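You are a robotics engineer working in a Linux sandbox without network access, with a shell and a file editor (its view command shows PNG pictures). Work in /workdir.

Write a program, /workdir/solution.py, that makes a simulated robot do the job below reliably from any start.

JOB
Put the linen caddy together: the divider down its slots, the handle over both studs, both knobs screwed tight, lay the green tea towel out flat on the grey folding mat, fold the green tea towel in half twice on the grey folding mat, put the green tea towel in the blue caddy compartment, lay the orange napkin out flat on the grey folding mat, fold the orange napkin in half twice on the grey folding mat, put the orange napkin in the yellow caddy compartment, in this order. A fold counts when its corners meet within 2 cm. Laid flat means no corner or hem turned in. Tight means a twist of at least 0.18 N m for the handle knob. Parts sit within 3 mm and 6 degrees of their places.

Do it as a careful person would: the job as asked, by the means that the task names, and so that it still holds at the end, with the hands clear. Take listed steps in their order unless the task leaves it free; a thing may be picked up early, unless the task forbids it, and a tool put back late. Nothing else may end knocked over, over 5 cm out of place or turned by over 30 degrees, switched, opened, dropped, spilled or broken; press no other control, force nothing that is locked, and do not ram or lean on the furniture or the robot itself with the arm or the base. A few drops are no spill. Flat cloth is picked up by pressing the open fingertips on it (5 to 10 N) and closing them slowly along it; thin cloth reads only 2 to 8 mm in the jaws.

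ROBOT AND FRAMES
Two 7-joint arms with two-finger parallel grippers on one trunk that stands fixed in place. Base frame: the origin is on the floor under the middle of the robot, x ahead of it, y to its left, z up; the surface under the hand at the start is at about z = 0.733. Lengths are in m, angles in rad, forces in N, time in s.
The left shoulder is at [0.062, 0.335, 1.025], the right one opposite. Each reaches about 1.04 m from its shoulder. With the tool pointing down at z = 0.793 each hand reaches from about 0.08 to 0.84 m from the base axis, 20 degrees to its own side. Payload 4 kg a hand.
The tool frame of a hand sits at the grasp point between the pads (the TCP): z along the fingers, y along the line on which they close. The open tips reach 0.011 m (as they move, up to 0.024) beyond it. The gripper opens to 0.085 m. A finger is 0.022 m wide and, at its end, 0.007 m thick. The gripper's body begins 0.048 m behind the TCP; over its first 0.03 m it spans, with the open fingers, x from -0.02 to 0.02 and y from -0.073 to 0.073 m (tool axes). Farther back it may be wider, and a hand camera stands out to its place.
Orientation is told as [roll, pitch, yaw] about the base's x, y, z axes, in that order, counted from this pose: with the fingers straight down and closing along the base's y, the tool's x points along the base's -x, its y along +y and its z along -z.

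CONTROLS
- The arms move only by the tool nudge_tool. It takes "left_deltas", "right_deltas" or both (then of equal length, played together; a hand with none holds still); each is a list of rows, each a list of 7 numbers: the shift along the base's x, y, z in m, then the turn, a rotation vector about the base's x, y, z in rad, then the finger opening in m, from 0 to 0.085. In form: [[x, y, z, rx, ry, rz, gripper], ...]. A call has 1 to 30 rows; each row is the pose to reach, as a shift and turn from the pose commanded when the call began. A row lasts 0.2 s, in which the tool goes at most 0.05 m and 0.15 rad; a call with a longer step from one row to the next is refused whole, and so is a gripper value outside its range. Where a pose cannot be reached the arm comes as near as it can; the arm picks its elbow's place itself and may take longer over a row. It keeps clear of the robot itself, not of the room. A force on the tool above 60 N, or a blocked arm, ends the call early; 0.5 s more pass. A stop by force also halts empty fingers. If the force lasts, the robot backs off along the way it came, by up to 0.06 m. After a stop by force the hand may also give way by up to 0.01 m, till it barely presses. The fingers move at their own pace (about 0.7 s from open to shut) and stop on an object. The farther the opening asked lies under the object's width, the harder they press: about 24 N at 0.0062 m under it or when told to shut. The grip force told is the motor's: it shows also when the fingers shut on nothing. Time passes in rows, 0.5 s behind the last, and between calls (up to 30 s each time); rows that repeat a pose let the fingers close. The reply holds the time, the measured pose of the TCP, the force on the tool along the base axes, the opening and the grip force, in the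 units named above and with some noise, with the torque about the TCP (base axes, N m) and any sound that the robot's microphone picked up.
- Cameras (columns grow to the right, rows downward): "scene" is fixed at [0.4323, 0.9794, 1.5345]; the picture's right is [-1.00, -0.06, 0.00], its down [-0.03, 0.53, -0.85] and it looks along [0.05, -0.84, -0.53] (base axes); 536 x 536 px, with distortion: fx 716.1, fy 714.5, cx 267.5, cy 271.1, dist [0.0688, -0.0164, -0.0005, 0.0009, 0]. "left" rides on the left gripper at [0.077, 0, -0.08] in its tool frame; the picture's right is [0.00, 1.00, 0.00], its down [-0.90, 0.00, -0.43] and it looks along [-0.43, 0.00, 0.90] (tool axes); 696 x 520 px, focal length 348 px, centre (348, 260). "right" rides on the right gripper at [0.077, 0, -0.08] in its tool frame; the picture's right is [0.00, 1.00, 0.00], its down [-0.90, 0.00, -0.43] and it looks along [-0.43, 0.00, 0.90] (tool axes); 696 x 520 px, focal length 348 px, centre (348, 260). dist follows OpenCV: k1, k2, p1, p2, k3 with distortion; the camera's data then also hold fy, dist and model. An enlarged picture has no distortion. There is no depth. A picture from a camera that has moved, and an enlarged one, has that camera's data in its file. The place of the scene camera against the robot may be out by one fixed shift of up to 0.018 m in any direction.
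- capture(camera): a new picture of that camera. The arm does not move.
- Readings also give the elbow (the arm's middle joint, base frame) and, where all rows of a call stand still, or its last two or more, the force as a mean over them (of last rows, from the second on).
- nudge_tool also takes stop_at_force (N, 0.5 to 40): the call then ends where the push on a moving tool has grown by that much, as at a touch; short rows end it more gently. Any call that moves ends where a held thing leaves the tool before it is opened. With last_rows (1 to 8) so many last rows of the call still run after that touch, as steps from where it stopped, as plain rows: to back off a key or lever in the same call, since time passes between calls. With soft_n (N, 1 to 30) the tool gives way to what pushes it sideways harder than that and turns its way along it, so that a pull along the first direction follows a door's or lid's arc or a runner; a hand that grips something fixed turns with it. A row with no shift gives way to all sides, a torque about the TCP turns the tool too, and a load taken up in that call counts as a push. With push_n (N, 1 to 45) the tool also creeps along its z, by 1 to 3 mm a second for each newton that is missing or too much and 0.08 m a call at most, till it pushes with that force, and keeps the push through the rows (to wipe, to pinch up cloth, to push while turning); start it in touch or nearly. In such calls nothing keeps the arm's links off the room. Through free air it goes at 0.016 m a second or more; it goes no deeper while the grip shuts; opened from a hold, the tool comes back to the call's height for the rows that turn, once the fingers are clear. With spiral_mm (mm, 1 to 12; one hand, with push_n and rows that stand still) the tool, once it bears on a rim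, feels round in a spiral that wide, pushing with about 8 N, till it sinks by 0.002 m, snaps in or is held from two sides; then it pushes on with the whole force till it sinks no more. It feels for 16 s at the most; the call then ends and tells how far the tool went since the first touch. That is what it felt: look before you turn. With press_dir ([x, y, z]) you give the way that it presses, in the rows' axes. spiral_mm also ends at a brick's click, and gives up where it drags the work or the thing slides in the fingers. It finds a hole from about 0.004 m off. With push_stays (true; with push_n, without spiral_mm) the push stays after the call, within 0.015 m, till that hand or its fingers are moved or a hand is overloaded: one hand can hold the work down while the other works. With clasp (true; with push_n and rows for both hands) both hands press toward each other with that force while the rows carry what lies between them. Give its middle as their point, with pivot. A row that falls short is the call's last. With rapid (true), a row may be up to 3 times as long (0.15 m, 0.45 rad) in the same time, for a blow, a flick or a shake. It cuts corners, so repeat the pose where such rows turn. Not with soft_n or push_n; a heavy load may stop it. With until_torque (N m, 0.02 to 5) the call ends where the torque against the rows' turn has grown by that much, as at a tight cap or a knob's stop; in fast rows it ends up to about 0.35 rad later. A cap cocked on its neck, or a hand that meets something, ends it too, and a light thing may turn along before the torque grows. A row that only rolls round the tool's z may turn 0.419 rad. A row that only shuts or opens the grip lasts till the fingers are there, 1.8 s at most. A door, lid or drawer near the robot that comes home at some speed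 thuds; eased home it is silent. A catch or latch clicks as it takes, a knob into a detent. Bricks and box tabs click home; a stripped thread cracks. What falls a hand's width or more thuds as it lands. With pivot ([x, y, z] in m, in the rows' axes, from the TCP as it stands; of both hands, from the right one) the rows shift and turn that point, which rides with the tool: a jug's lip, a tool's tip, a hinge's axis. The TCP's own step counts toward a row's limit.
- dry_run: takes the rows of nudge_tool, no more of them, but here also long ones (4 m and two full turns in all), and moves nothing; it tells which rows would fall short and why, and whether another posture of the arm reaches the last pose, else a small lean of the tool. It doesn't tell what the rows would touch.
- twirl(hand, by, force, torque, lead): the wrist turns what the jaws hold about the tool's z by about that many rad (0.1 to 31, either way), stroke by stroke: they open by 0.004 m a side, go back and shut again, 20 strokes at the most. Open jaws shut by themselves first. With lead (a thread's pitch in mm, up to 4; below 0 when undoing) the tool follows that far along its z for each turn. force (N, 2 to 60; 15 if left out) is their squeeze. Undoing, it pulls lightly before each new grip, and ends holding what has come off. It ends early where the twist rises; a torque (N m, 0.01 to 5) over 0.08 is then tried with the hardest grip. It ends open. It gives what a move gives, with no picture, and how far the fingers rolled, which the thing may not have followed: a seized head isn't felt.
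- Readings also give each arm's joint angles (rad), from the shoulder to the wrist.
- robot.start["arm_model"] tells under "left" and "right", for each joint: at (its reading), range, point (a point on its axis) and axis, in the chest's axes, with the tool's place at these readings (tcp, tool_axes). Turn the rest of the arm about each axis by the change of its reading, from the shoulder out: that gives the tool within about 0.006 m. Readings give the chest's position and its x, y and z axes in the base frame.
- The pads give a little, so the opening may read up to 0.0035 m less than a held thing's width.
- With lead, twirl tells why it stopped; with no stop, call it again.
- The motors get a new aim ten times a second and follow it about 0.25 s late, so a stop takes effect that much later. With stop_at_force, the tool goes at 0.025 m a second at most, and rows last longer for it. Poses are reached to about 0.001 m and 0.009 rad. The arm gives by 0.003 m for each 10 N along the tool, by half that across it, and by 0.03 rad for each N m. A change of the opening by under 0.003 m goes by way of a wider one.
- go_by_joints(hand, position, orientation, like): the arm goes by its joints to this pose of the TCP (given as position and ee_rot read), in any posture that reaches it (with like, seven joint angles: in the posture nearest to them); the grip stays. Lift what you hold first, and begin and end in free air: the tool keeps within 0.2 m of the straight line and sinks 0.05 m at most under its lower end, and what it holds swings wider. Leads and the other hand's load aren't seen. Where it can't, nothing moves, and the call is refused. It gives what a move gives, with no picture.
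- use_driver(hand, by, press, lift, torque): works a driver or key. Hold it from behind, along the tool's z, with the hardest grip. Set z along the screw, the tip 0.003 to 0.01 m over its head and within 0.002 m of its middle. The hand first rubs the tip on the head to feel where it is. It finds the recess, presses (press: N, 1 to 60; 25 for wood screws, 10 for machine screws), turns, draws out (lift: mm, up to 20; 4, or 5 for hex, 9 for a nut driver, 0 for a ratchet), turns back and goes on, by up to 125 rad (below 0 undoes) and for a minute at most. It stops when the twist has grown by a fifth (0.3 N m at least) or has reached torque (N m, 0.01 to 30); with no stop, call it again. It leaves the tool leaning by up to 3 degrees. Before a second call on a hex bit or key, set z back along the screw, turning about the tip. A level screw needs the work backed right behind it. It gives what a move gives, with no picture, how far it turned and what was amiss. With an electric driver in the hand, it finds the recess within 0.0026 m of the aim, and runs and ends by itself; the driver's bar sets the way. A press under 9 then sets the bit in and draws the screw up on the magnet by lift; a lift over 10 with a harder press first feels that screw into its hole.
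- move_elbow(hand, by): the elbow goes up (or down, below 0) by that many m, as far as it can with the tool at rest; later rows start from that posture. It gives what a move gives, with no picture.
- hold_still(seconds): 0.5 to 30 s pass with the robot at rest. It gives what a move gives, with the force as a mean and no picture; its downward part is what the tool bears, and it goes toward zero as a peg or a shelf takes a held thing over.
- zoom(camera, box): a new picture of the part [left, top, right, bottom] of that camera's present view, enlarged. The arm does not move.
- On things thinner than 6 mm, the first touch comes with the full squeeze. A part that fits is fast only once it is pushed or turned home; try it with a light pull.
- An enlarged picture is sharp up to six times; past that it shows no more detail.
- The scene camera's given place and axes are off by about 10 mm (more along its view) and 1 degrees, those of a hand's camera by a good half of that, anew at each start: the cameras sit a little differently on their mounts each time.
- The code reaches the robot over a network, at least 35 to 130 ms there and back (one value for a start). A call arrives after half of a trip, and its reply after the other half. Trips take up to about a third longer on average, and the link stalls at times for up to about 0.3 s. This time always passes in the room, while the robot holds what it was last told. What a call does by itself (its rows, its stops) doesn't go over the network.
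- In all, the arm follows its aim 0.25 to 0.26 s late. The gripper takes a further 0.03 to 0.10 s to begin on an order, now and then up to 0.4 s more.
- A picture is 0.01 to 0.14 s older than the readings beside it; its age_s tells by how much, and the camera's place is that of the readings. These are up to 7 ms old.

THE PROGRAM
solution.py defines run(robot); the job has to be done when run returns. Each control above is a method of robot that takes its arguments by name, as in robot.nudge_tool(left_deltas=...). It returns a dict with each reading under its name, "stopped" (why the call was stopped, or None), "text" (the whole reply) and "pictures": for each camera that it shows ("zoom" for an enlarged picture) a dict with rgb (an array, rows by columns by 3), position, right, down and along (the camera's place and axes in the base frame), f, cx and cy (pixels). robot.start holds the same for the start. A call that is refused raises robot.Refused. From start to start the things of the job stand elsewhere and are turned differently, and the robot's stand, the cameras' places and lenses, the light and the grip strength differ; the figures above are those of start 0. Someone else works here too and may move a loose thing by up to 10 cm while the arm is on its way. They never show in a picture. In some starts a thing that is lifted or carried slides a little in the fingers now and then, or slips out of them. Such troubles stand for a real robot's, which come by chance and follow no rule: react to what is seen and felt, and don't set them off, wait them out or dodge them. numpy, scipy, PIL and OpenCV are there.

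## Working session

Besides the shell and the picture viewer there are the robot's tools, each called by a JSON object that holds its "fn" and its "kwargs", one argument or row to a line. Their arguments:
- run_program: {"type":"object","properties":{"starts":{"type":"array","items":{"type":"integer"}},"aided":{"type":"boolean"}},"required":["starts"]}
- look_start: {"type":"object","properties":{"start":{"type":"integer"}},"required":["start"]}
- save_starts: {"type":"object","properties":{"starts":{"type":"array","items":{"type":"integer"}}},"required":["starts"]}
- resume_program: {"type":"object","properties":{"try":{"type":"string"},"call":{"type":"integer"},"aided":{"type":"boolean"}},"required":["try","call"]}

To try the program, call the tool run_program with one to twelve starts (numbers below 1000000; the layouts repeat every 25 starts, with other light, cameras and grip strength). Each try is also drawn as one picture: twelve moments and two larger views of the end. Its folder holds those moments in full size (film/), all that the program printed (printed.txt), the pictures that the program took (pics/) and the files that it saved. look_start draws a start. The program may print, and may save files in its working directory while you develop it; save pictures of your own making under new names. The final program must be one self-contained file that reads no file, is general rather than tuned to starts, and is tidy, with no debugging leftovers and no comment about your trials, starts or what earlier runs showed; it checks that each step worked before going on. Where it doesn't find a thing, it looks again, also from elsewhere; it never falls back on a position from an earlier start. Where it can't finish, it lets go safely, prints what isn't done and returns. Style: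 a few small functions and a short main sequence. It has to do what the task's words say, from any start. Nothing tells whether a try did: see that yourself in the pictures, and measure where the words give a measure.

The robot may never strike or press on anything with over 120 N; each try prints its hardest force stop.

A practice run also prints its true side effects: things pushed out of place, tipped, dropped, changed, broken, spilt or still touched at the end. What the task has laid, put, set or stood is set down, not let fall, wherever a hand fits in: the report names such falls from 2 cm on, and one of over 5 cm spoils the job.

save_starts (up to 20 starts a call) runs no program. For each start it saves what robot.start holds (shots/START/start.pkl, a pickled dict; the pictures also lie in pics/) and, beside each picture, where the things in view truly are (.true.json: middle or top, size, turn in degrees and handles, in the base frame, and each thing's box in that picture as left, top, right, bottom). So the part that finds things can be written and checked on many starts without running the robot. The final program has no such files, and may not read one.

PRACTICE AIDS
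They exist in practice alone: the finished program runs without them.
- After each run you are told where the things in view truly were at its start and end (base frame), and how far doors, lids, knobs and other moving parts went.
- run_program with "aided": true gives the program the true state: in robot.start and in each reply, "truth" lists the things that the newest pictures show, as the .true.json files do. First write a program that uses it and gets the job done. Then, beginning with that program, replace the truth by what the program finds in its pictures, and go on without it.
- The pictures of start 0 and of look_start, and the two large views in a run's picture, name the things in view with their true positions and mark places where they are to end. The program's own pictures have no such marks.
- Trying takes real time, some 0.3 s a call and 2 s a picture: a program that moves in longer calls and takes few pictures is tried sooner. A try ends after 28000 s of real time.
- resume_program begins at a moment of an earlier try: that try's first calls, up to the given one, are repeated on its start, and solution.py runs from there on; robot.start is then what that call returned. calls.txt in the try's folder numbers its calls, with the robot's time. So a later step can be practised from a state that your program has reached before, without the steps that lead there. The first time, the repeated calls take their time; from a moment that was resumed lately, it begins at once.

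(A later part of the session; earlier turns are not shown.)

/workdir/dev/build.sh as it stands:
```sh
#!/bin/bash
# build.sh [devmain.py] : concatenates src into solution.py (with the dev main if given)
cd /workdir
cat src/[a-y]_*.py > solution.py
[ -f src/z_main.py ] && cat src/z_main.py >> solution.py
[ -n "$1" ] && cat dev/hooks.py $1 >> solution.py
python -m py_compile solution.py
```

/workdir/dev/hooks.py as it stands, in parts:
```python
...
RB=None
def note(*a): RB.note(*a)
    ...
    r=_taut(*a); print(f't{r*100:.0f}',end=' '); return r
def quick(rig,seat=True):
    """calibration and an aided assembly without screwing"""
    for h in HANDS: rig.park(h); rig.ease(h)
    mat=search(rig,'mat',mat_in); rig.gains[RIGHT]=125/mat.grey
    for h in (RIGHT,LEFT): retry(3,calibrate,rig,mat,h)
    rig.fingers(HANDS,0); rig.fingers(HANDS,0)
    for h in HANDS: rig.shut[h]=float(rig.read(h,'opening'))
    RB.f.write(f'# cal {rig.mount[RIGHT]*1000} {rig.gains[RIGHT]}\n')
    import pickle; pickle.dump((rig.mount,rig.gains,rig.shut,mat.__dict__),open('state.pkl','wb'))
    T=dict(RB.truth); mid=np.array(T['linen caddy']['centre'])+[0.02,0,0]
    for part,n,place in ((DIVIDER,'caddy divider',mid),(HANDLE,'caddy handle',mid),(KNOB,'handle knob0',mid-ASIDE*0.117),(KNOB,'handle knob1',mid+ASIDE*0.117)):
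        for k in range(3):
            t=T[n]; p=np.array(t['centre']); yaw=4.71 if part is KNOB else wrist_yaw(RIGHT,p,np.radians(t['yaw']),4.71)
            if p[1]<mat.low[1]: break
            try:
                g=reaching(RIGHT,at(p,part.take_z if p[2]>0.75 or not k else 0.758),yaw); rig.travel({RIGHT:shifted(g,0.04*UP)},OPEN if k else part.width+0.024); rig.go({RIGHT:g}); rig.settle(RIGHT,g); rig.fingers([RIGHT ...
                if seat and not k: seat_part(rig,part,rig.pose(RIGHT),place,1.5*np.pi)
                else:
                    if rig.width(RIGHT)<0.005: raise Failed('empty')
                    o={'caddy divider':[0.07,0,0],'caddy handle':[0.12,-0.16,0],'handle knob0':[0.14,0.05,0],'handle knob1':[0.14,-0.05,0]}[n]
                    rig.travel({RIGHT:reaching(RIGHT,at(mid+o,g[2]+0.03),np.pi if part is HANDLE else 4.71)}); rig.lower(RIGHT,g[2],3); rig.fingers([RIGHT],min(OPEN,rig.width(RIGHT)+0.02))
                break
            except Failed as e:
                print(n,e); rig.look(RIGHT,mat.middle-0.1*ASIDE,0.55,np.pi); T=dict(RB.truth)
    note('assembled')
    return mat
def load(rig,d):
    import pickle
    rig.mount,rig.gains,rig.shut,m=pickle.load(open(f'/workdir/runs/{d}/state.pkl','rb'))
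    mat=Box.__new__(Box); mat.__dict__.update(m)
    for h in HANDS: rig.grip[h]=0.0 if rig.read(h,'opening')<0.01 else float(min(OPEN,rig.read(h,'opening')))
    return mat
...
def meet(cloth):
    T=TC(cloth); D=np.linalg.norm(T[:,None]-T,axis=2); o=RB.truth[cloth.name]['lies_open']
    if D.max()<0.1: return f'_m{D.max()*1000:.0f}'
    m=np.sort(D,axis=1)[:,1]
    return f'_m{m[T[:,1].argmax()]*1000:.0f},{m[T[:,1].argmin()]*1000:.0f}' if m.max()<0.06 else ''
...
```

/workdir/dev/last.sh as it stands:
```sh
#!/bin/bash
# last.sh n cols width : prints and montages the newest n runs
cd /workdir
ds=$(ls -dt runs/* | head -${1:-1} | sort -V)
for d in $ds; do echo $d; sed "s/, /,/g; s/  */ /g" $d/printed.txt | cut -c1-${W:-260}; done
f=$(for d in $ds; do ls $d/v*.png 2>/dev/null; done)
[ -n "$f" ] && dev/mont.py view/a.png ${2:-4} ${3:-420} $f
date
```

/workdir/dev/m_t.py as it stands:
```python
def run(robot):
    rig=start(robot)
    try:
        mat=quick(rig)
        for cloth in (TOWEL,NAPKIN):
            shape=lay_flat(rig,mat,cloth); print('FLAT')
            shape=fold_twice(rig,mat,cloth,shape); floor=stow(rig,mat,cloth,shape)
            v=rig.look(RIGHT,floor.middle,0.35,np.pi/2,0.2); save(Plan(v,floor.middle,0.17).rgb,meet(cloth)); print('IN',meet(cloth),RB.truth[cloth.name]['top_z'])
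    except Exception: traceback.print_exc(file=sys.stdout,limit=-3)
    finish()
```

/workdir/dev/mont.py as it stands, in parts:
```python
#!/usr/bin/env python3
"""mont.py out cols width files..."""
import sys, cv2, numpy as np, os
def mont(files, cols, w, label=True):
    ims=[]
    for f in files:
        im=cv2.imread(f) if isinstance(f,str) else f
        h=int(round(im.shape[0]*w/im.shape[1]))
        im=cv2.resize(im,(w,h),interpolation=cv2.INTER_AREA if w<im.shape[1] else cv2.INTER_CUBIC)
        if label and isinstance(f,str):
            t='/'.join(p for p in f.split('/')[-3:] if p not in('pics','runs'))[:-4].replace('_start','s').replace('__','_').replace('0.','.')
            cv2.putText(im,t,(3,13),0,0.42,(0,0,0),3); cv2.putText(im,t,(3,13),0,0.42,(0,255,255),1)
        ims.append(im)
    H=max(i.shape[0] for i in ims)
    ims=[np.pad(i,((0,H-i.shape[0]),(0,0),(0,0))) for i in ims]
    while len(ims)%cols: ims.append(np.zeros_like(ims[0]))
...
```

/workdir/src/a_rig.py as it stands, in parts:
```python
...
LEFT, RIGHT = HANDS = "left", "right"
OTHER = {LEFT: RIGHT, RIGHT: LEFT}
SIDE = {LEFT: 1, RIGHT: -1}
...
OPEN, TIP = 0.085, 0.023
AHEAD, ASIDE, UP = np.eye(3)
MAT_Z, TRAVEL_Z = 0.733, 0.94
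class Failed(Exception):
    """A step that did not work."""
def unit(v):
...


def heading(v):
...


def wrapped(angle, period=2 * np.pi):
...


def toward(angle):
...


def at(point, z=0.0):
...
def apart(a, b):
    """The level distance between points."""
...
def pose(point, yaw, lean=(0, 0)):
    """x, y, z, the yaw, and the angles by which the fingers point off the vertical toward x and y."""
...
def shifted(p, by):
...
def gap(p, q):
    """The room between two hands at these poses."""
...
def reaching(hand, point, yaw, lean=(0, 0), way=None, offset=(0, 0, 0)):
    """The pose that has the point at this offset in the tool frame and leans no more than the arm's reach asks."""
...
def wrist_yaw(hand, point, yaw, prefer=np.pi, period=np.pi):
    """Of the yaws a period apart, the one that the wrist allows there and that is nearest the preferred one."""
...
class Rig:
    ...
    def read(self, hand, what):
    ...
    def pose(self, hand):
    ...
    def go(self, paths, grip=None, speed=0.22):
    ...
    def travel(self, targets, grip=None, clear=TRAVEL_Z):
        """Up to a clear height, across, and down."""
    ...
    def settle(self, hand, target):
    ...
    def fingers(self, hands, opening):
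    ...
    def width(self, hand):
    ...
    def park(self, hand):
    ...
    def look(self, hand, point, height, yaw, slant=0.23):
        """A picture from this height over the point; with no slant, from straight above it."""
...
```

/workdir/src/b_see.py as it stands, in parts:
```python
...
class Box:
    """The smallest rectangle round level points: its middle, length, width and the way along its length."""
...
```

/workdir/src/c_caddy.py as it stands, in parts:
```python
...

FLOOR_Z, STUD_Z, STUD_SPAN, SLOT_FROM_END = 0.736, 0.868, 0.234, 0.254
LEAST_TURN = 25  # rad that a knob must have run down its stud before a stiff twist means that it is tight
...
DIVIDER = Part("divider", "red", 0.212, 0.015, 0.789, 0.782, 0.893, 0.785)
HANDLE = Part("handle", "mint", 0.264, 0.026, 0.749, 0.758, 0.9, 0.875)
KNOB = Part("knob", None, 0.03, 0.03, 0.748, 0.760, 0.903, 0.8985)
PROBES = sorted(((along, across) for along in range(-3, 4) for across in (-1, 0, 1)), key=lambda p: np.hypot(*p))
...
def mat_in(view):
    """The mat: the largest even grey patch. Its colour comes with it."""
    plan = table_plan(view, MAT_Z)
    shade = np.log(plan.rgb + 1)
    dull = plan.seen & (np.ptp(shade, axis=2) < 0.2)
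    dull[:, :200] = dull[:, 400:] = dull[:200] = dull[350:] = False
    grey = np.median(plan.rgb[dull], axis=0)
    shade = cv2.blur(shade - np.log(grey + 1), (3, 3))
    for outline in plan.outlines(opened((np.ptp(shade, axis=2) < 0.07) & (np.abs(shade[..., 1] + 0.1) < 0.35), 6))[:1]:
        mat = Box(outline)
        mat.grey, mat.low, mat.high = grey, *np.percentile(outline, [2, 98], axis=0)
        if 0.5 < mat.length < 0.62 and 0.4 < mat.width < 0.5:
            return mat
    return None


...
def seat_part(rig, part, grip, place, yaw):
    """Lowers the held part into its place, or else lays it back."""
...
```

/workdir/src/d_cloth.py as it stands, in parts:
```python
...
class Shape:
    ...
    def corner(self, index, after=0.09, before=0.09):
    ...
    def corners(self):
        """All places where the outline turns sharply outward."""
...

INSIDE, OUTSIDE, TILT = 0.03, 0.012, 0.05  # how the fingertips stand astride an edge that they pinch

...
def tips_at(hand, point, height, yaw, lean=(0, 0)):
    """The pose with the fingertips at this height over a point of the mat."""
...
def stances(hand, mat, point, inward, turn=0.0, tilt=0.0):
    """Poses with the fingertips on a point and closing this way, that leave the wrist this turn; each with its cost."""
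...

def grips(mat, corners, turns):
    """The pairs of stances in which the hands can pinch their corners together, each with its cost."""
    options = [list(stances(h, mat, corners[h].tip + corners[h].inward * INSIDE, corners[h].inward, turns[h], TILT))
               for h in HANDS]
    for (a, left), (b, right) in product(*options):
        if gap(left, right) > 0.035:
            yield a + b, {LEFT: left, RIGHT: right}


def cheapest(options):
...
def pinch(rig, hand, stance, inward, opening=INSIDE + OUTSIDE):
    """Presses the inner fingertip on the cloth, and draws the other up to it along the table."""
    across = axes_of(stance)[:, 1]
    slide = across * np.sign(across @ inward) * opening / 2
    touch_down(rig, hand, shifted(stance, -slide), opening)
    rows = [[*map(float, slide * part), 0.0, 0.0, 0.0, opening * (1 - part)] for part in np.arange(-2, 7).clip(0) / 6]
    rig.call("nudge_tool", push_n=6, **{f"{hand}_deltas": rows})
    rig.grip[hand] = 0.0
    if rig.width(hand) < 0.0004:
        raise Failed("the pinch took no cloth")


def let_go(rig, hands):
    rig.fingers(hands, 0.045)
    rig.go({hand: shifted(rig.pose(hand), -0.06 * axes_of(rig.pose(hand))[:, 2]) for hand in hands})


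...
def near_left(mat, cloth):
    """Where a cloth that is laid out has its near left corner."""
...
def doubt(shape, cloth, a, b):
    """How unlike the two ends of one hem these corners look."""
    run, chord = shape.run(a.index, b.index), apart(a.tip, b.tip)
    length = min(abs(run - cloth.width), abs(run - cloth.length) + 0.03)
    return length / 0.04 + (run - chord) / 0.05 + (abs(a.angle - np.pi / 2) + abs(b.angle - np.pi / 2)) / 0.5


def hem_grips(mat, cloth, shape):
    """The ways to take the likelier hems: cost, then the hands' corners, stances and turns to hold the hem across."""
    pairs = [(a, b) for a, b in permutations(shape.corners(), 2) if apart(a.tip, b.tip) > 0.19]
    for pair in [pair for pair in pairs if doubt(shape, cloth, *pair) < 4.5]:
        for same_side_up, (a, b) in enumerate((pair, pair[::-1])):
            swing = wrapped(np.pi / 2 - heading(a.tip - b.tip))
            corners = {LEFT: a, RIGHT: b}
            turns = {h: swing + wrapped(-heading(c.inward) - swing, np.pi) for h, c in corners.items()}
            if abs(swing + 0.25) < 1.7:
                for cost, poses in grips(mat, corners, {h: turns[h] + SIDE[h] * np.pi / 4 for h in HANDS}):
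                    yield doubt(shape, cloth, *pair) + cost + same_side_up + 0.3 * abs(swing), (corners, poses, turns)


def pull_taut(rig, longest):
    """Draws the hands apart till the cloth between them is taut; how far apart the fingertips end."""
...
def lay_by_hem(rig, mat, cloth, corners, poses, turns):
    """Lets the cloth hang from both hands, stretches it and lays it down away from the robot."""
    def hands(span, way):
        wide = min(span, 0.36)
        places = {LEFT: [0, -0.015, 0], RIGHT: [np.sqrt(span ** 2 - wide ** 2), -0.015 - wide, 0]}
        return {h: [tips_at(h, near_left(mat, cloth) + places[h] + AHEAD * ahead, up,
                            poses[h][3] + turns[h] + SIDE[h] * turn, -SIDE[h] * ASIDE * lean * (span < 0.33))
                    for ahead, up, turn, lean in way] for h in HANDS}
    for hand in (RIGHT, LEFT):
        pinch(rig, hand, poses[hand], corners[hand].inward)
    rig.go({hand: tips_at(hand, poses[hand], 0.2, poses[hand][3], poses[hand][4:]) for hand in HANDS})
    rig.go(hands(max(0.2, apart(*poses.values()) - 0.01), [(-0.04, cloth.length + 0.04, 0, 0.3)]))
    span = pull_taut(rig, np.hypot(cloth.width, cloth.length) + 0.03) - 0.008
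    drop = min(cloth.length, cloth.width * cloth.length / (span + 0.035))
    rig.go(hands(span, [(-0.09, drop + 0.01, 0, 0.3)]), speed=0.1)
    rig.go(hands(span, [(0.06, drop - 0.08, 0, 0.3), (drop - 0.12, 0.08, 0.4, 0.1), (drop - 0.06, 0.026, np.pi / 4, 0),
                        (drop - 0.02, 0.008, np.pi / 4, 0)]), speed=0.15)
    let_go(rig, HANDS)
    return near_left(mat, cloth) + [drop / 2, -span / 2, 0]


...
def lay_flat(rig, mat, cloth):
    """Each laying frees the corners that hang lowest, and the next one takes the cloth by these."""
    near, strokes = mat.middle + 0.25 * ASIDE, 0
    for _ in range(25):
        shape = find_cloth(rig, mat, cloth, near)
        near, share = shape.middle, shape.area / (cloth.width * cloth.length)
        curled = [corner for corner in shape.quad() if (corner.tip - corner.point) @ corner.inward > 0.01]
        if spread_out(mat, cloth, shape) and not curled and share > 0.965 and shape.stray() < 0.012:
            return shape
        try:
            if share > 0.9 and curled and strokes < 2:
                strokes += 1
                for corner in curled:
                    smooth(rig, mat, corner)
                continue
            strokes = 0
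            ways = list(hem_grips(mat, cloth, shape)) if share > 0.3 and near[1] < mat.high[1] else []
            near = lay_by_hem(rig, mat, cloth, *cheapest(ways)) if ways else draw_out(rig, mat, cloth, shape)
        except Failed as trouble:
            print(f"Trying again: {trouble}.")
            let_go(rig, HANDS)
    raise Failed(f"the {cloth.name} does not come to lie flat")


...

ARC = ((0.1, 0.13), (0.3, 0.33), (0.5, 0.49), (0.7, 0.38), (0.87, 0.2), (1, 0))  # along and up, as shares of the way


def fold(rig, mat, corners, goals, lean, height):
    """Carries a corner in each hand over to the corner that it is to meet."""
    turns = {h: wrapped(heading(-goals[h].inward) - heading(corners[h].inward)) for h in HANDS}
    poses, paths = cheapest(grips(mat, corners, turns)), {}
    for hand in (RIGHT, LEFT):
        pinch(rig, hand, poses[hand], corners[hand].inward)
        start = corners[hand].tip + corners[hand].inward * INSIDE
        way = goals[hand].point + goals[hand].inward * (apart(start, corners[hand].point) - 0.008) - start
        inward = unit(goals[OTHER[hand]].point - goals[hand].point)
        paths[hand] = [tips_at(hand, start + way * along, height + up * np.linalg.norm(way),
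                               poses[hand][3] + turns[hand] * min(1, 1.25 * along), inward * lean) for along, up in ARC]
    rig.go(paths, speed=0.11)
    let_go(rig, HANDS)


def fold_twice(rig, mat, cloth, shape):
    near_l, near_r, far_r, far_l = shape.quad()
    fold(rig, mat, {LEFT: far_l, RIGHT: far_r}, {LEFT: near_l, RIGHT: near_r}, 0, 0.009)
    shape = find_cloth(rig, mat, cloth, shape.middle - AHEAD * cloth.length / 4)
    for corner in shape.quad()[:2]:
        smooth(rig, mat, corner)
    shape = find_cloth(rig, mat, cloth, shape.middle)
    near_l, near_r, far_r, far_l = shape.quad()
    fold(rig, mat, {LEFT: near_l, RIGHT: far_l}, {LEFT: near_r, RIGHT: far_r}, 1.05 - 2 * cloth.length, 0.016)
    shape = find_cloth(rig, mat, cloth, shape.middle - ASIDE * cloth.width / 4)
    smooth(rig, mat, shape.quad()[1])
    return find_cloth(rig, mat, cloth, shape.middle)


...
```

```bash
cd /workdir && python - <<'E'
s=open('src/c_caddy.py').read()
s=s.replace('''        mat.grey, mat.low, mat.high = grey, *np.percentile(outline, [2, 98], axis=0)
        if 0.5 < mat.length < 0.62 and 0.4 < mat.width < 0.5:
            return mat
''','''        low, high = np.percentile(outline, [3, 97], axis=0)
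        if 0.45 < high[0] - low[0] < MAT_SIZE[0] + 0.03 and abs(high[1] - low[1] - MAT_SIZE[1]) < 0.02:
            middle = at([low[0] + MAT_SIZE[0] / 2, (low[1] + high[1]) / 2], MAT_Z)  # the far edge may lie in shadow
            return Mat(middle - MAT_SIZE / 2, middle, middle + MAT_SIZE / 2, grey)
''').replace("        mat = Box(outline)\n","")
s=s.replace('FLOOR_Z, STUD_Z','Mat, MAT_SIZE = namedtuple("Mat", "low middle high grey"), np.array([0.56, 0.45, 0])\nFLOOR_Z, STUD_Z',1)
open('src/c_caddy.py','w').write(s)

s=open('src/d_cloth.py').read()
s=s.replace('''def grips(mat, corners, turns):''','''def hold_of(corner):
    """Where the inner fingertip goes to pinch a corner."""
    short = (corner.tip - corner.point) @ corner.inward
    return corner.tip + corner.inward * np.clip(INSIDE - short, 0.018, INSIDE)


def grips(mat, corners, turns):''')
s=s.replace('''    options = [list(stances(h, mat, corners[h].tip + corners[h].inward * INSIDE, corners[h].inward, turns[h], TILT))
               for h in HANDS]
''','''    options = [list(stances(h, mat, hold_of(corners[h]), corners[h].inward, turns[h], TILT)) for h in HANDS]
''').replace("gap(left, right) > 0.035","gap(left, right) > 0.02")
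s=s.replace('''def let_go(rig, hands):''','''def pinch_both(rig, corners, poses):
    """The nearer hand goes first, since the other arm has to reach over it."""
    for hand in sorted(HANDS, key=lambda h: poses[h][0] + 0.05 * SIDE[h]):
        if hand == LEFT and rig.grip[RIGHT]:
            rig.park(RIGHT)
        pinch(rig, hand, poses[hand], corners[hand].inward)


def holding(hand, point, height, yaw, hem, turn, most):
    """The pose, turned off the yaw of a hanging cloth, that holds a corner with no slack in the hem running that way."""
    lean = min(LEAN[0] * np.arccos(min(np.sqrt(0.5) / np.cos(turn), 1)), most)
    return tips_at(hand, point, height, yaw + turn, toward(heading(hem) + turn) * lean)


def let_go(rig, hands):''')
s=s.replace("INSIDE, OUTSIDE, TILT =","LEAN = [1.0]  # DEV\nINSIDE, OUTSIDE, TILT =")
s=s.replace("    if rig.width(hand) < 0.0004:","    if not 0.0004 < rig.width(hand) < 0.012:")
s=s.replace('''    length = min(abs(run - cloth.width), abs(run - cloth.length) + 0.03)
''','''    length = min(abs(run - cloth.width), abs(run - cloth.length) + 0.1 * shape.area / (cloth.width * cloth.length))
''')
s=s.replace("if abs(swing + 0.25) < 1.7:","if abs(swing + heading(a.tip + b.tip)) < 1.85:")
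a=s.index('    def hands(span, way):'); b=s.index('    let_go(rig, HANDS)\n    return near_left')
s=s[:a]+'''    def hands(span, way):
        wide = min(span, 0.385)
        right = np.maximum(near_left(mat, cloth) - ASIDE * (0.015 + wide), [0, mat.low[1] + 0.08, 0])
        places = {LEFT: right + ASIDE * wide, RIGHT: right + AHEAD * np.sqrt(span ** 2 - wide ** 2)}
        return {h: [holding(h, places[h] + AHEAD * ahead, up, poses[h][3] + turns[h], -SIDE[h] * ASIDE, SIDE[h] * turn,
                            4 * up) for ahead, up, turn in way] for h in HANDS}
    pinch_both(rig, corners, poses)
    rig.go({hand: tips_at(hand, poses[hand], 0.2, poses[hand][3], poses[hand][4:]) for hand in HANDS})
    rig.go(hands(max(0.2, apart(*poses.values()) - 0.01), [(0.0, cloth.length + 0.04, 0)]))
    span = pull_taut(rig, np.hypot(cloth.width, cloth.length) + 0.03) - 0.006
    drop = min(cloth.length, cloth.width * cloth.length / (span + 0.035))
    rig.go(hands(span, [(-0.09, drop + 0.01, 0)]), speed=0.1)
    rig.go(hands(span, [(0.06, drop - 0.08, 0.1), (drop - 0.17, 0.13, 0.4), (drop - 0.12, 0.08, 0.65),
                        (drop - 0.06, 0.026, np.pi / 4), (drop - 0.02, 0.008, np.pi / 4)]), speed=0.15)
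'''+s[b:]
a=s.index('def fold(rig'); b=s.index('def fold_twice')
s=s[:a]+'''def fold(rig, mat, corners, goals, lean, height):
    """Carries a corner in each hand over to the corner that it is to meet."""
    turns = {h: wrapped(heading(-goals[h].inward) - heading(corners[h].inward)) for h in HANDS}
    poses, paths = cheapest(grips(mat, corners, turns)), {}
    pinch_both(rig, corners, poses)
    for hand in HANDS:
        start = hold_of(corners[hand])
        way = goals[hand].point + goals[hand].inward * (apart(start, corners[hand].point) - 0.006) - start
        hem = unit(goals[OTHER[hand]].point - goals[hand].point)
        paths[hand] = [tips_at(hand, start + way * along, height + up * np.linalg.norm(way), poses[hand][3] + turns[hand] * turn,
                               hem * max(lean, LEAN[0] * tilt)) for along, up, turn, tilt in ARC]
    rig.go(paths, speed=0.11)
    let_go(rig, HANDS)


'''+s[b:]
s=s.replace("ARC = ((0.1, 0.13), (0.3, 0.33), (0.5, 0.49), (0.7, 0.38), (0.87, 0.2), (1, 0))","ARC = ((0.1, 0.13, 0.3, 0.25), (0.3, 0.33, 0.5, 0.6), (0.5, 0.49, 0.5, 0.6), (0.7, 0.38, 0.7, 0.5), (0.87, 0.2, 0.9, 0.3), (1, 0, 1, 0))")
s=s.replace("1.05 - 2 * cloth.length","0.85 - 1.5 * cloth.length").replace("for _ in range(25):","for _ in range(14):")
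open('src/d_cloth.py','w').write(s)

h=open('dev/hooks.py').read()
h=h.replace("mat.__dict__),open","mat._asdict()),open").replace("    mat=Box.__new__(Box); mat.__dict__.update(m)\n","    mid=at([m['low'][0]+0.28,(m['low'][1]+m['high'][1])/2],MAT_Z); mat=Mat(mid-MAT_SIZE/2,mid,mid+MAT_SIZE/2,m['grey'])\n")
a=h.index("    T=dict(RB.truth); mid="); b=h.index("    note('assembled')")
h=h[:a]+'''    for part,n,dy in ((DIVIDER,'caddy divider',0),(HANDLE,'caddy handle',0),(KNOB,'handle knob0',-0.117),(KNOB,'handle knob1',0.117)):
        for k in range(4):
            if k or part is DIVIDER: rig.look(RIGHT,mat.middle-0.1*ASIDE,0.55,np.pi)
            if n not in RB.truth: break
            t=RB.truth[n]; p=np.array(t['centre']); yaw=4.71 if part is KNOB else wrist_yaw(RIGHT,p,np.radians(t['yaw']),4.71)
            if p[1]<mat.low[1] or p[2]<0.7: break
            try:
                g=reaching(RIGHT,at(p,part.take_z if p[2]>0.75 or not k else 0.758),yaw); rig.travel({RIGHT:shifted(g,0.04*UP)},OPEN if t['tilt'] else part.width+0.024)
                if apart(RB.truth[n]['centre'],p)>0.002: continue
                rig.go({RIGHT:g}); rig.settle(RIGHT,g); rig.fingers([RIGHT],0)
                if rig.width(RIGHT)<0.005: raise Failed('empty')
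                c=RB.truth['linen caddy']; a=np.radians(c['yaw']+90); place=np.array(c['centre'])+toward(a)*0.02+toward(a+np.pi/2)*dy
                if seat and k<2 and not t['tilt']: seat_part(rig,part,rig.pose(RIGHT),place,1.5*np.pi+a)
                else: rig.travel({RIGHT:reaching(RIGHT,np.array([mat.low[0]-0.07,-0.65,0.85]),4.71)}); rig.fingers([RIGHT],OPEN)
                break
            except Failed as e: print(n,str(e)[-40:])
'''+h[b:]
h=h.replace("def quick(rig,seat=True):","def quick(rig,seat=True):\n    del PROBES[9:]")
open('dev/hooks.py','w').write(h)
E
sed -i 's/limit=-3/limit=0/' dev/m_t.py; dev/build.sh dev/m_t.py
```

```text
(no output)
```

{"fn": "run_program", "kwargs": {
  "starts": [6,4,11,13,9],
  "aided": true
}}

```text
start 6: the program ran to its end; ended at 343 s after 156 calls; force stops 0; side effects: green towel on the floor; picture: runs/042_start6/film.png
truly, at the start (base frame, m): caddy divider middle [0.769, -0.275, 0.761], turned -43.0 degrees; caddy handle middle [0.668, -0.131, 0.741], turned -6.0 degrees; handle knob middle [0.518, -0.296, 0.744], turned 41.0 degrees; handle knob middle [0.634, -0.26, 0.744], turned 119.0 degrees; green tea towel middle [0.492, 0.18, 0.747], its own corners [[0.475, 0.269, 0.731], [0.44, 0.197, 0.732], [0.589, 0.089, 0.731], [0.626, 0.186, 0.732]], 28% lying open; grey folding mat top [0.65, -0.185, 0.733], turned -90.0 degrees; blue caddy compartment top [0.529, -0.545, 0.736], turned -90.0 degrees; orange napkin middle [0.76, 0.183, 0.749], its own corners [[0.788, 0.201, 0.73], [0.819, 0.133, 0.734], [0.832, 0.182, 0.75], [0.663, 0.271, 0.731]], 24% lying open; yellow caddy compartment top [0.772, -0.545, 0.736], turned -90.0 degrees; fountain tower middle [0.59, 0.378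, 0.797], turned -90.0 degrees; fountain auger middle [0.685, 0.398, 0.819], turned -90.0 degrees; small tier middle [0.475, 0.393, 0.743], turned -90.0 degrees; peg stand middle [0.685, 0.398, 0.741], turned -90.0 degrees; medium tier middle [0.575, 0.483, 0.743], turned -90.0 degrees; linen caddy middle [0.64, -0.545, 0.805], turned -90.0 degrees
truly, at the end (base frame, m): caddy divider middle [0.659, -0.543, 0.764], turned -91.0 degrees; caddy handle middle [0.66, -0.541, 0.858], turned -91.0 degrees; handle knob middle [0.658, -0.659, 0.883], turned 40.0 degrees; handle knob middle [0.661, -0.425, 0.883], turned 119.0 degrees; grey folding mat top [0.65, -0.185, 0.733], turned -90.0 degrees; blue caddy compartment top [0.528, -0.54, 0.736], turned -91.0 degrees; orange napkin middle [0.76, 0.183, 0.749], its own corners [[0.788, 0.201, 0.73], [0.819, 0.133, 0.734], [0.832, 0.182, 0.75], [0.663, 0.271, 0.731]], 24% lying open; yellow caddy compartment top [0.771, -0.544, 0.736], turned -91.0 degrees; fountain crown middle [0.45, 0.498, 0.742], turned -90.0 degrees; small tier middle [0.475, 0.393, 0.743], turned -90.0 degrees; fountain tower middle [0.59, 0.378, 0.797], turned -90.0 degrees; tier spacer middle [0.44, 0.593, 0.738], turned -90.0 degrees; medium tier middle [0.575, 0.483, 0.743], turned -90.0 degrees; tier spacer middle [0.44, 0.673, 0.738], turned -90.0 degrees

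start 4: the program ran to its end; ended at 942 s after 431 calls; force stops 0; side effects: orange napkin is still touched; picture: runs/042_start4/film.png
truly, at the start (base frame, m): caddy divider middle [0.607, -0.256, 0.761], turned 86.0 degrees; caddy handle middle [0.525, -0.199, 0.741], turned -83.0 degrees; handle knob middle [0.325, -0.331, 0.744], turned -94.0 degrees; handle knob middle [0.415, -0.331, 0.744], turned 4.0 degrees; green tea towel middle [0.407, 0.102, 0.747], its own corners [[0.407, 0.204, 0.731], [0.355, 0.132, 0.732], [0.487, -0.01, 0.734], [0.545, 0.071, 0.732]], 29% lying open; grey folding mat top [0.55, -0.185, 0.733], turned -90.0 degrees; blue caddy compartment top [0.429, -0.545, 0.736], turned -90.0 degrees; orange napkin middle [0.68, 0.177, 0.747], its own corners [[0.723, 0.195, 0.731], [0.762, 0.117, 0.742], [0.734, 0.135, 0.746], [0.599, 0.295, 0.731]], 30% lying open; yellow caddy compartment top [0.672, -0.545, 0.736], turned -90.0 degrees; fountain tower middle [0.49, 0.378, 0.797], turned -90.0 degrees; linen caddy middle [0.54, -0.545, 0.805], turned -90.0 degrees; fountain auger middle [0.585, 0.398, 0.819], turned -90.0 degrees; peg stand middle [0.585, 0.398, 0.741], turned -90.0 degrees; small tier middle [0.375, 0.393, 0.743], turned -90.0 degrees
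truly, at the end (base frame, m): caddy divider middle [0.563, -0.547, 0.764], turned 89.0 degrees; caddy handle middle [0.564, -0.549, 0.858], turned -91.0 degrees; handle knob middle [0.561, -0.665, 0.883], turned -97.0 degrees; handle knob middle [0.565, -0.431, 0.883], turned 3.0 degrees; green tea towel middle [0.425, -0.543, 0.743], its own corners [[0.314, -0.477, 0.739], [0.326, -0.486, 0.74], [0.334, -0.491, 0.737], [0.45, -0.464, 0.743]], 25% lying open; grey folding mat top [0.55, -0.185, 0.733], turned -90.0 degrees; blue caddy compartment top [0.432, -0.546, 0.736], turned -91.0 degrees; orange napkin middle [0.45, -0.125, 0.739], its own corners [[0.395, -0.006, 0.778], [0.386, -0.27, 0.744], [0.372, -0.27, 0.738], [0.404, -0.002, 0.778]], 46% lying open; fountain tower middle [0.49, 0.378, 0.797], turned -90.0 degrees; small tier middle [0.375, 0.393, 0.743], turned -90.0 degrees; fountain auger middle [0.585, 0.398, 0.819], turned -90.0 degrees; peg stand middle [0.585, 0.398, 0.741], turned -90.0 degrees

start 11: the program ran to its end; ended at 874 s after 394 calls; force stops 0; side effects: none; picture: runs/042_start11/film.png
truly, at the start (base frame, m): caddy divider middle [0.327, -0.205, 0.761], turned 87.0 degrees; caddy handle middle [0.584, -0.222, 0.741], turned 6.0 degrees; handle knob middle [0.362, -0.456, 0.744], turned 138.0 degrees; handle knob middle [0.505, -0.376, 0.744], turned 36.0 degrees; green tea towel middle [0.294, 0.027, 0.747], its own corners [[0.287, 0.116, 0.731], [0.251, 0.057, 0.733], [0.389, -0.057, 0.734], [0.313, 0.005, 0.781]], 26% lying open; grey folding mat top [0.5, -0.285, 0.733], turned -90.0 degrees; blue caddy compartment top [0.378, -0.645, 0.736], turned -90.0 degrees; orange napkin middle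 [0.58, 0.085, 0.746], its own corners [[0.623, 0.095, 0.732], [0.668, 0.046, 0.734], [0.582, -0.029, 0.731], [0.518, 0.2, 0.732]], 31% lying open; yellow caddy compartment top [0.621, -0.645, 0.736], turned -90.0 degrees; linen caddy middle [0.49, -0.645, 0.805], turned -90.0 degrees; fountain tower middle [0.44, 0.278, 0.797], turned -90.0 degrees; fountain auger middle [0.535, 0.297, 0.819], turned -90.0 degrees; small tier middle [0.325, 0.293, 0.743], turned -90.0 degrees
truly, at the end (base frame, m): caddy divider middle [0.51, -0.646, 0.764], turned 90.0 degrees; caddy handle middle [0.51, -0.645, 0.858], turned 90.0 degrees; handle knob middle [0.51, -0.762, 0.883], turned 138.0 degrees; handle knob middle [0.51, -0.528, 0.883], turned 36.0 degrees; green tea towel middle [0.363, -0.644, 0.747], its own corners [[0.303, -0.749, 0.737], [0.275, -0.54, 0.75], [0.256, -0.543, 0.771], [0.269, -0.743, 0.751]], 32% lying open; grey folding mat top [0.5, -0.285, 0.733], turned -90.0 degrees; blue caddy compartment top [0.378, -0.644, 0.736], turned -90.0 degrees; orange napkin middle [0.618, -0.571, 0.754], its own corners [[0.565, -0.673, 0.737], [0.58, -0.719, 0.747], [0.519, -0.451, 0.734], [0.538, -0.458, 0.734]], 36% lying open; yellow caddy compartment top [0.621, -0.645, 0.736], turned -90.0 degrees; linen caddy middle [0.49, -0.644, 0.805], turned -90.0 degrees; fountain base middle [0.44, 0.533, 0.772], turned -90.0 degrees; fountain tower middle [0.44, 0.278, 0.797], turned -90.0 degrees; fountain crown middle [0.3, 0.398, 0.742], turned -90.0 degrees; tier spacer middle [0.29, 0.492, 0.738], turned -90.0 degrees; medium tier middle [0.425, 0.383, 0.743], turned -90.0 degrees; fountain auger middle [0.535, 0.297, 0.819], turned -90.0 degrees

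start 13: the program ran to its end; ended at 914 s after 410 calls; force stops 0; side effects: none; picture: runs/042_start13/film.png
truly, at the start (base frame, m): caddy divider middle [0.807, -0.251, 0.761], turned 108.0 degrees; caddy handle middle [0.673, -0.198, 0.741], turned -82.0 degrees; handle knob middle [0.495, -0.312, 0.744], turned 7.0 degrees; handle knob middle [0.539, -0.108, 0.744], turned -45.0 degrees; green tea towel middle [0.46, 0.109, 0.749], its own corners [[0.414, 0.198, 0.731], [0.39, 0.12, 0.735], [0.566, 0.042, 0.734], [0.525, 0.144, 0.746]], 26% lying open; grey folding mat top [0.6, -0.185, 0.733], turned -90.0 degrees; blue caddy compartment top [0.479, -0.545, 0.736], turned -90.0 degrees; orange napkin middle [0.727, 0.17, 0.747], its own corners [[0.776, 0.181, 0.731], [0.76, 0.088, 0.766], [0.756, 0.096, 0.74], [0.664, 0.256, 0.731]], 25% lying open; yellow caddy compartment top [0.722, -0.545, 0.736], turned -90.0 degrees; fountain tower middle [0.54, 0.378, 0.797], turned -90.0 degrees; fountain auger middle [0.635, 0.398, 0.819], turned -90.0 degrees; linen caddy middle [0.59, -0.545, 0.805], turned -90.0 degrees; small tier middle [0.425, 0.393, 0.743], turned -90.0 degrees; peg stand middle [0.635, 0.398, 0.741], turned -90.0 degrees
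truly, at the end (base frame, m): caddy divider middle [0.608, -0.544, 0.764], turned 90.0 degrees; caddy handle middle [0.609, -0.545, 0.858], turned -90.0 degrees; handle knob middle [0.609, -0.662, 0.883], turned 8.0 degrees; handle knob middle [0.608, -0.428, 0.883], turned -45.0 degrees; green tea towel middle [0.473, -0.477, 0.754], its own corners [[0.428, -0.466, 0.737], [0.381, -0.459, 0.749], [0.48, -0.33, 0.735], [0.449, -0.364, 0.742]], 30% lying open; grey folding mat top [0.6, -0.185, 0.733], turned -90.0 degrees; blue caddy compartment top [0.477, -0.546, 0.736], turned -90.0 degrees; orange napkin middle [0.699, -0.482, 0.751], its own corners [[0.662, -0.633, 0.739], [0.643, -0.362, 0.734], [0.61, -0.357, 0.737], [0.671, -0.616, 0.751]], 33% lying open; yellow caddy compartment top [0.72, -0.545, 0.736], turned -90.0 degrees; linen caddy middle [0.589, -0.545, 0.805], turned -90.0 degrees; fountain tower middle [0.54, 0.378, 0.797], turned -90.0 degrees; fountain crown middle [0.4, 0.498, 0.742], turned -90.0 degrees; small tier middle [0.425, 0.393, 0.743], turned -90.0 degrees; tier spacer middle [0.39, 0.593, 0.738], turned -90.0 degrees; medium tier middle [0.525, 0.483, 0.743], turned -90.0 degrees; fountain auger middle [0.635, 0.398, 0.819], turned -90.0 degrees

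start 9: the program ran to its end; ended at 892 s after 409 calls; force stops 0; side effects: none; picture: runs/042_start9/film.png
truly, at the start (base frame, m): caddy divider middle [0.718, -0.275, 0.761], turned 72.0 degrees; caddy handle middle [0.589, -0.363, 0.741], turned -67.0 degrees; handle knob middle [0.374, -0.434, 0.744], turned -52.0 degrees; handle knob middle [0.489, -0.448, 0.744], turned -150.0 degrees; green tea towel middle [0.375, 0.083, 0.747], its own corners [[0.39, 0.169, 0.731], [0.328, 0.125, 0.741], [0.415, -0.046, 0.731], [0.496, 0.02, 0.731]], 27% lying open; grey folding mat top [0.55, -0.285, 0.733], turned -90.0 degrees; blue caddy compartment top [0.428, -0.645, 0.736], turned -90.0 degrees; orange napkin middle [0.705, 0.073, 0.749], its own corners [[0.728, 0.104, 0.731], [0.787, 0.076, 0.76], [0.766, 0.039, 0.745], [0.589, 0.104, 0.731]], 27% lying open; yellow caddy compartment top [0.671, -0.645, 0.736], turned -90.0 degrees; linen caddy middle [0.54, -0.645, 0.805], turned -90.0 degrees; fountain tower middle [0.49, 0.278, 0.797], turned -90.0 degrees; small tier middle [0.375, 0.293, 0.743], turned -90.0 degrees
truly, at the end (base frame, m): caddy divider middle [0.563, -0.644, 0.764], turned 90.0 degrees; caddy handle middle [0.563, -0.645, 0.858], turned -90.0 degrees; handle knob middle [0.564, -0.761, 0.883], turned -50.0 degrees; handle knob middle [0.562, -0.527, 0.883], turned -154.0 degrees; green tea towel middle [0.428, -0.548, 0.756], its own corners [[0.365, -0.505, 0.734], [0.437, -0.461, 0.745], [0.33, -0.716, 0.751], [0.366, -0.483, 0.734]], 34% lying open; grey folding mat top [0.55, -0.285, 0.733], turned -90.0 degrees; blue caddy compartment top [0.431, -0.645, 0.736], turned -90.0 degrees; orange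 napkin middle [0.625, -0.237, 0.742], its own corners [[0.503, -0.159, 0.742], [0.609, -0.072, 0.737], [0.61, -0.318, 0.734], [0.58, -0.319, 0.74]], 41% lying open; yellow caddy compartment top [0.674, -0.644, 0.736], turned -90.0 degrees; linen caddy middle [0.543, -0.644, 0.805], turned -90.0 degrees; fountain tower middle [0.49, 0.278, 0.797], turned -90.0 degrees
```

```bash
cd /workdir && W=1200 dev/last.sh 5 12 165
```

```text
runs/042_start4
[103 t=180.9] assembled
|0@105 o29 r9.2 |1@115 o40 r3.2 |2@125 o33 l1.9 r1.6 t40 |3@145 o58 l1.4 r2.4 t28 |4@164 o97 |5@178 o97 |6@192 o97 r2.3 l1.5 t26 |7@210 o98 |8@218 o98 |9@226 o98 r2.3 l1.5 t27 |10@244 o98 |11@252 o99 FLAT
r1.4 l1.1 |12@266 o50_m32,16 |13@280 o51_m20,15 l1.7 r2.1 |14@295 o26_m28 |15@304 o27_m22 r3.8 IN 0.774
|17@319 o30 r2.1 |18@329 o37 l-0.2 Trying again: the pinch took no cloth.
|19@339 o37 r1.8 l1.4 t27 |20@357 o63 r2.0 l1.3 t25 |21@375 o82 r1.7 l10.8 t29 |22@393 o99 FLAT
r1.5 l1.2 |23@407 o51_m12,23 |24@421 o51_m11,16 l1.3 r1.8 <run_path>.Failed: a move was cut short (stopped in row 6 (left hand): the arm was blocked (arm near the robot's body); the commanded pose is now the measured one)
869 s 
runs/042_start6
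[92 t=194.4] assembled
|0@94 o28 r2.6 |1@104 o50 r4.8 |2@114 o26 r0.1 Trying again: the pinch took no cloth.
|3@122 o27 r5.8 |4@132 o42 l1.9 r2.1 Trying again: the cloth does not come taut between the hands.
<run_path>.Failed: the green tea towel is nowhere to be seen
274 s 
runs/042_start9
[112 t=180.2] assembled
|0@116 o27 r7.3 |1@126 o48 l1.0 r-0.1 Trying again: the pinch took no cloth.
|2@140 o46 l2.2 r1.9 t33 |3@159 o77 r2.2 l1.6 t39 |4@178 o99 |5@186 o100 l2.1 r2.2 t26 |6@205 o100 FLAT
r1.7 l1.8 |7@219 o50_m27,8 |8@233 o51_m14,7 l1.8 r2.2 |9@248 o50_m21,7 |10@256 o50_m21,7 r2.9 IN 0.789
|12@272 o28 r6.0 |13@282 o41 l-0.1 Trying again: the pinch took no cloth.
|14@292 o41 l0.1 Trying again: the pinch took no cloth.
|15@302 o41 l-0.1 Trying again: the pinch took no cloth.
|16@312 o41 l0.0 Trying again: the pinch took no cloth.
|17@322 o41 l0.0 Trying again: the pinch took no cloth.
|18@332 o41 l-0.1 Trying again: the pinch took no cloth.
|19@342 o41 l-0.1 Trying again: the pinch took no cloth.
|20@352 o41 l-0.1 Trying again: the pinch took no cloth.
|21@362 o41 l-0.1 Trying again: the pinch took no cloth.
|22@372 o41 l-0.1 Trying again: the pinch took no cloth.
|23@382 o41 l-0.1 Trying again: the pinch took no cloth.
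|24@392 o41 l-0.1 Trying again: the pinch took no cloth.
|25@402 o41 l-0.1 Trying again: the pinch took no cloth.
<run_path>.Failed: the orange napkin does not come to lie flat
689 s 
runs/042_start11
[99 t=183.7] assembled
|0@103 o26 r5.8 |1@113 o38 r2.5 |2@123 o36 l1.9 r5.0 t30 |3@142 o52 r3.0 l2.4 t31 |4@160 o67 r1.8 l2.2 t37 |5@178 o97 |6@186 o97 l1.4 r2.3 t26 |7@205 o98 FLAT
r1.8 l1.5 |8@219 o52_m26,25 |9@233 o52_m26,25 l1.9 r3.0 |10@248 o31_m36,27 |11@256 o31_m35,26 r5.8 IN _m28,37 0.778
|13@273 o31 r0.0 Trying again: the pinch took no cloth.
|14@281 o32 r1.6 |15@291 o40 l1.0 r2.0 t24 |16@310 o83 l1.5 r1.6 t29 |17@329 o98 FLAT
r1.8 l1.7 |18@343 o50_m23,19 |19@357 o50_m18,18 l1.7 r2.0 |20@372 o39 |21@380 o39 r3.4 IN _m20,49 0.788
813 s 
runs/042_start13
[98 t=174.8] assembled
|0@100 o26 r1.7 |1@110 o36 r2.2 l3.0 t19 |2@128 o39 r4.0 |3@138 o36 l3.3 r2.3 t37 |4@158 o96 |5@168 o96 r2.1 l2.3 t23 |6@186 o96 |7@202 o97 r1.8 l2.4 t25 |8@220 o98 |9@230 o99 FLAT
r1.8 l2.6 |10@244 o50_m23,6 |11@258 o50_m15,4 l4.1 r2.5 |12@273 o27_m22 |13@282 o27_m19 r10.7 IN _m49,49 0.802
|15@297 o30 r1.7 |16@307 o39 l2.0 r1.3 t40 |17@327 o52 r1.3 l1.5 t29 |18@345 o98 FLAT
r1.5 l1.7 |19@359 o50_m12,35 |20@373 o50_m10,29 l2.1 r1.9 |21@388 o49_m16,29 |22@396 o49_m16,28 r4.3 IN _m34,23 0.788
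850 s 
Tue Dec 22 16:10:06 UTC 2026
```

```bash
cd /workdir && R=runs/042_start; dev/mont.py view/a.png 9 220 ${R}4/v1[1-6]*.png ${R}4/v2[2-4]* ${R}9/v0[6-9]* ${R}9/v1[13]* ${R}6/v0[14]* ${R}4/v18* ${R}11/v0[7-9]* ${R}11/v1[027-9]* ${R}11/v20* ${R}13/v09* ${R}13/v1[0-248-9]* ${R}13/v2[01]*;  c() { cut -c1-${1:-420} | sed 's/hand out of reach,approached as far as the arm can/OOR/; s/(1 is at the shoulder)//g; s/nudge_tool//; s/M\[[^]]*\]//g'; }; grep "^28[5-6] " ${R}9/log.txt | c 170; grep "^14[1-5] " ${R}6/log.txt | c 400; tail -1 ${R}4/log.txt | c 330
```

```text
285 t=586.9 (0.8s)  {'left_deltas': 2} | L p[0.4901,-0.1554,0.7733] r[-0.052,-0.005,1.319] F[0.1,0.3,-0.3]  o0.0418 g0.1 q7=0.777
286 t=588.5 (1.2s)  {'left_deltas': 1,'stop_at_force': 3} | L p[0.4917,-0.1553,0.7565] r[-0.05,-0.005,1.319] F[-0.1,1.2,1.7]  o0.0418 g0.2 q7=
141 t=302.3 (4.3s)  {'push_n': 6,'right_deltas': 9} | R p[0.638,-0.2895,0.7603] r[-0.054,0.003,2.752] F[0.5,-0.9,6.2]  o0.0021 g21.3 q7=-0.321
142 t=305.1 (6.1s)  {'left_deltas': 5,'right_deltas': 5} | L p[0.5301,0.026,0.9567] r[-0.052,-0.004,0.873] F[1.0,-0.6,-0.5]  o0.0013 g29.0 q7=1.319 | R p[0.6385,-0.29,0.9533] r[-0.049,-0.005,2.756] F[-0.5,-0.5,-0.4]  o0.0021 g21.0 q7=-0.367
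143 t=308.6 (6.6s)  {'left_deltas': 14,'right_deltas': 14} | L p[0.393,0.0174,1.1851] r[0.004,0.785,1.576] F[0.2,0.2,-0.7]  o0.001 g28.0 q7=1.176 | R p[0.3923,-0.3355,1.1841] r[0.0,-0.784,1.567] F[-0.7,-0.4,-0.2]  o0.0015 g20.8 q7=-1.004
144 t=315.3 (8.1s)  {'left_deltas': 30,'stop_at_force': 1.2} | L p[0.3924,0.1059,1.1847] r[0.007,0.787,1.576] F[-0.7,-0.3,-0.9]  o0.001 g28.3 q7=1.344
145 t=321.3 (7.4s)  {'left_deltas': 27,'stop_at_force': 1.2} | L p[0.3939,0.186,1.1864] r[0.005,0.787,1.576] F[0.6,-0.5,-0.7]  o0.001 g27.7 q7=1.435
431 t=942.0 (11.1s)  {'left_deltas': 22,'right_deltas': 22} | L p[0.3893,-0.0063,0.792] r[0.141,0.244,-2.677] F[1.0,-0.1,-0.2]  o0.0016 g45.4 q7=-0.367 | R p[0.5145,-0.012,0.7888] r[0.087,-0.393,2.662] F[-0.2,-0.5,0.7]  o0.0018 g44.8 q7=-0.731 STOP:stopped in row 6 (left hand): th
```

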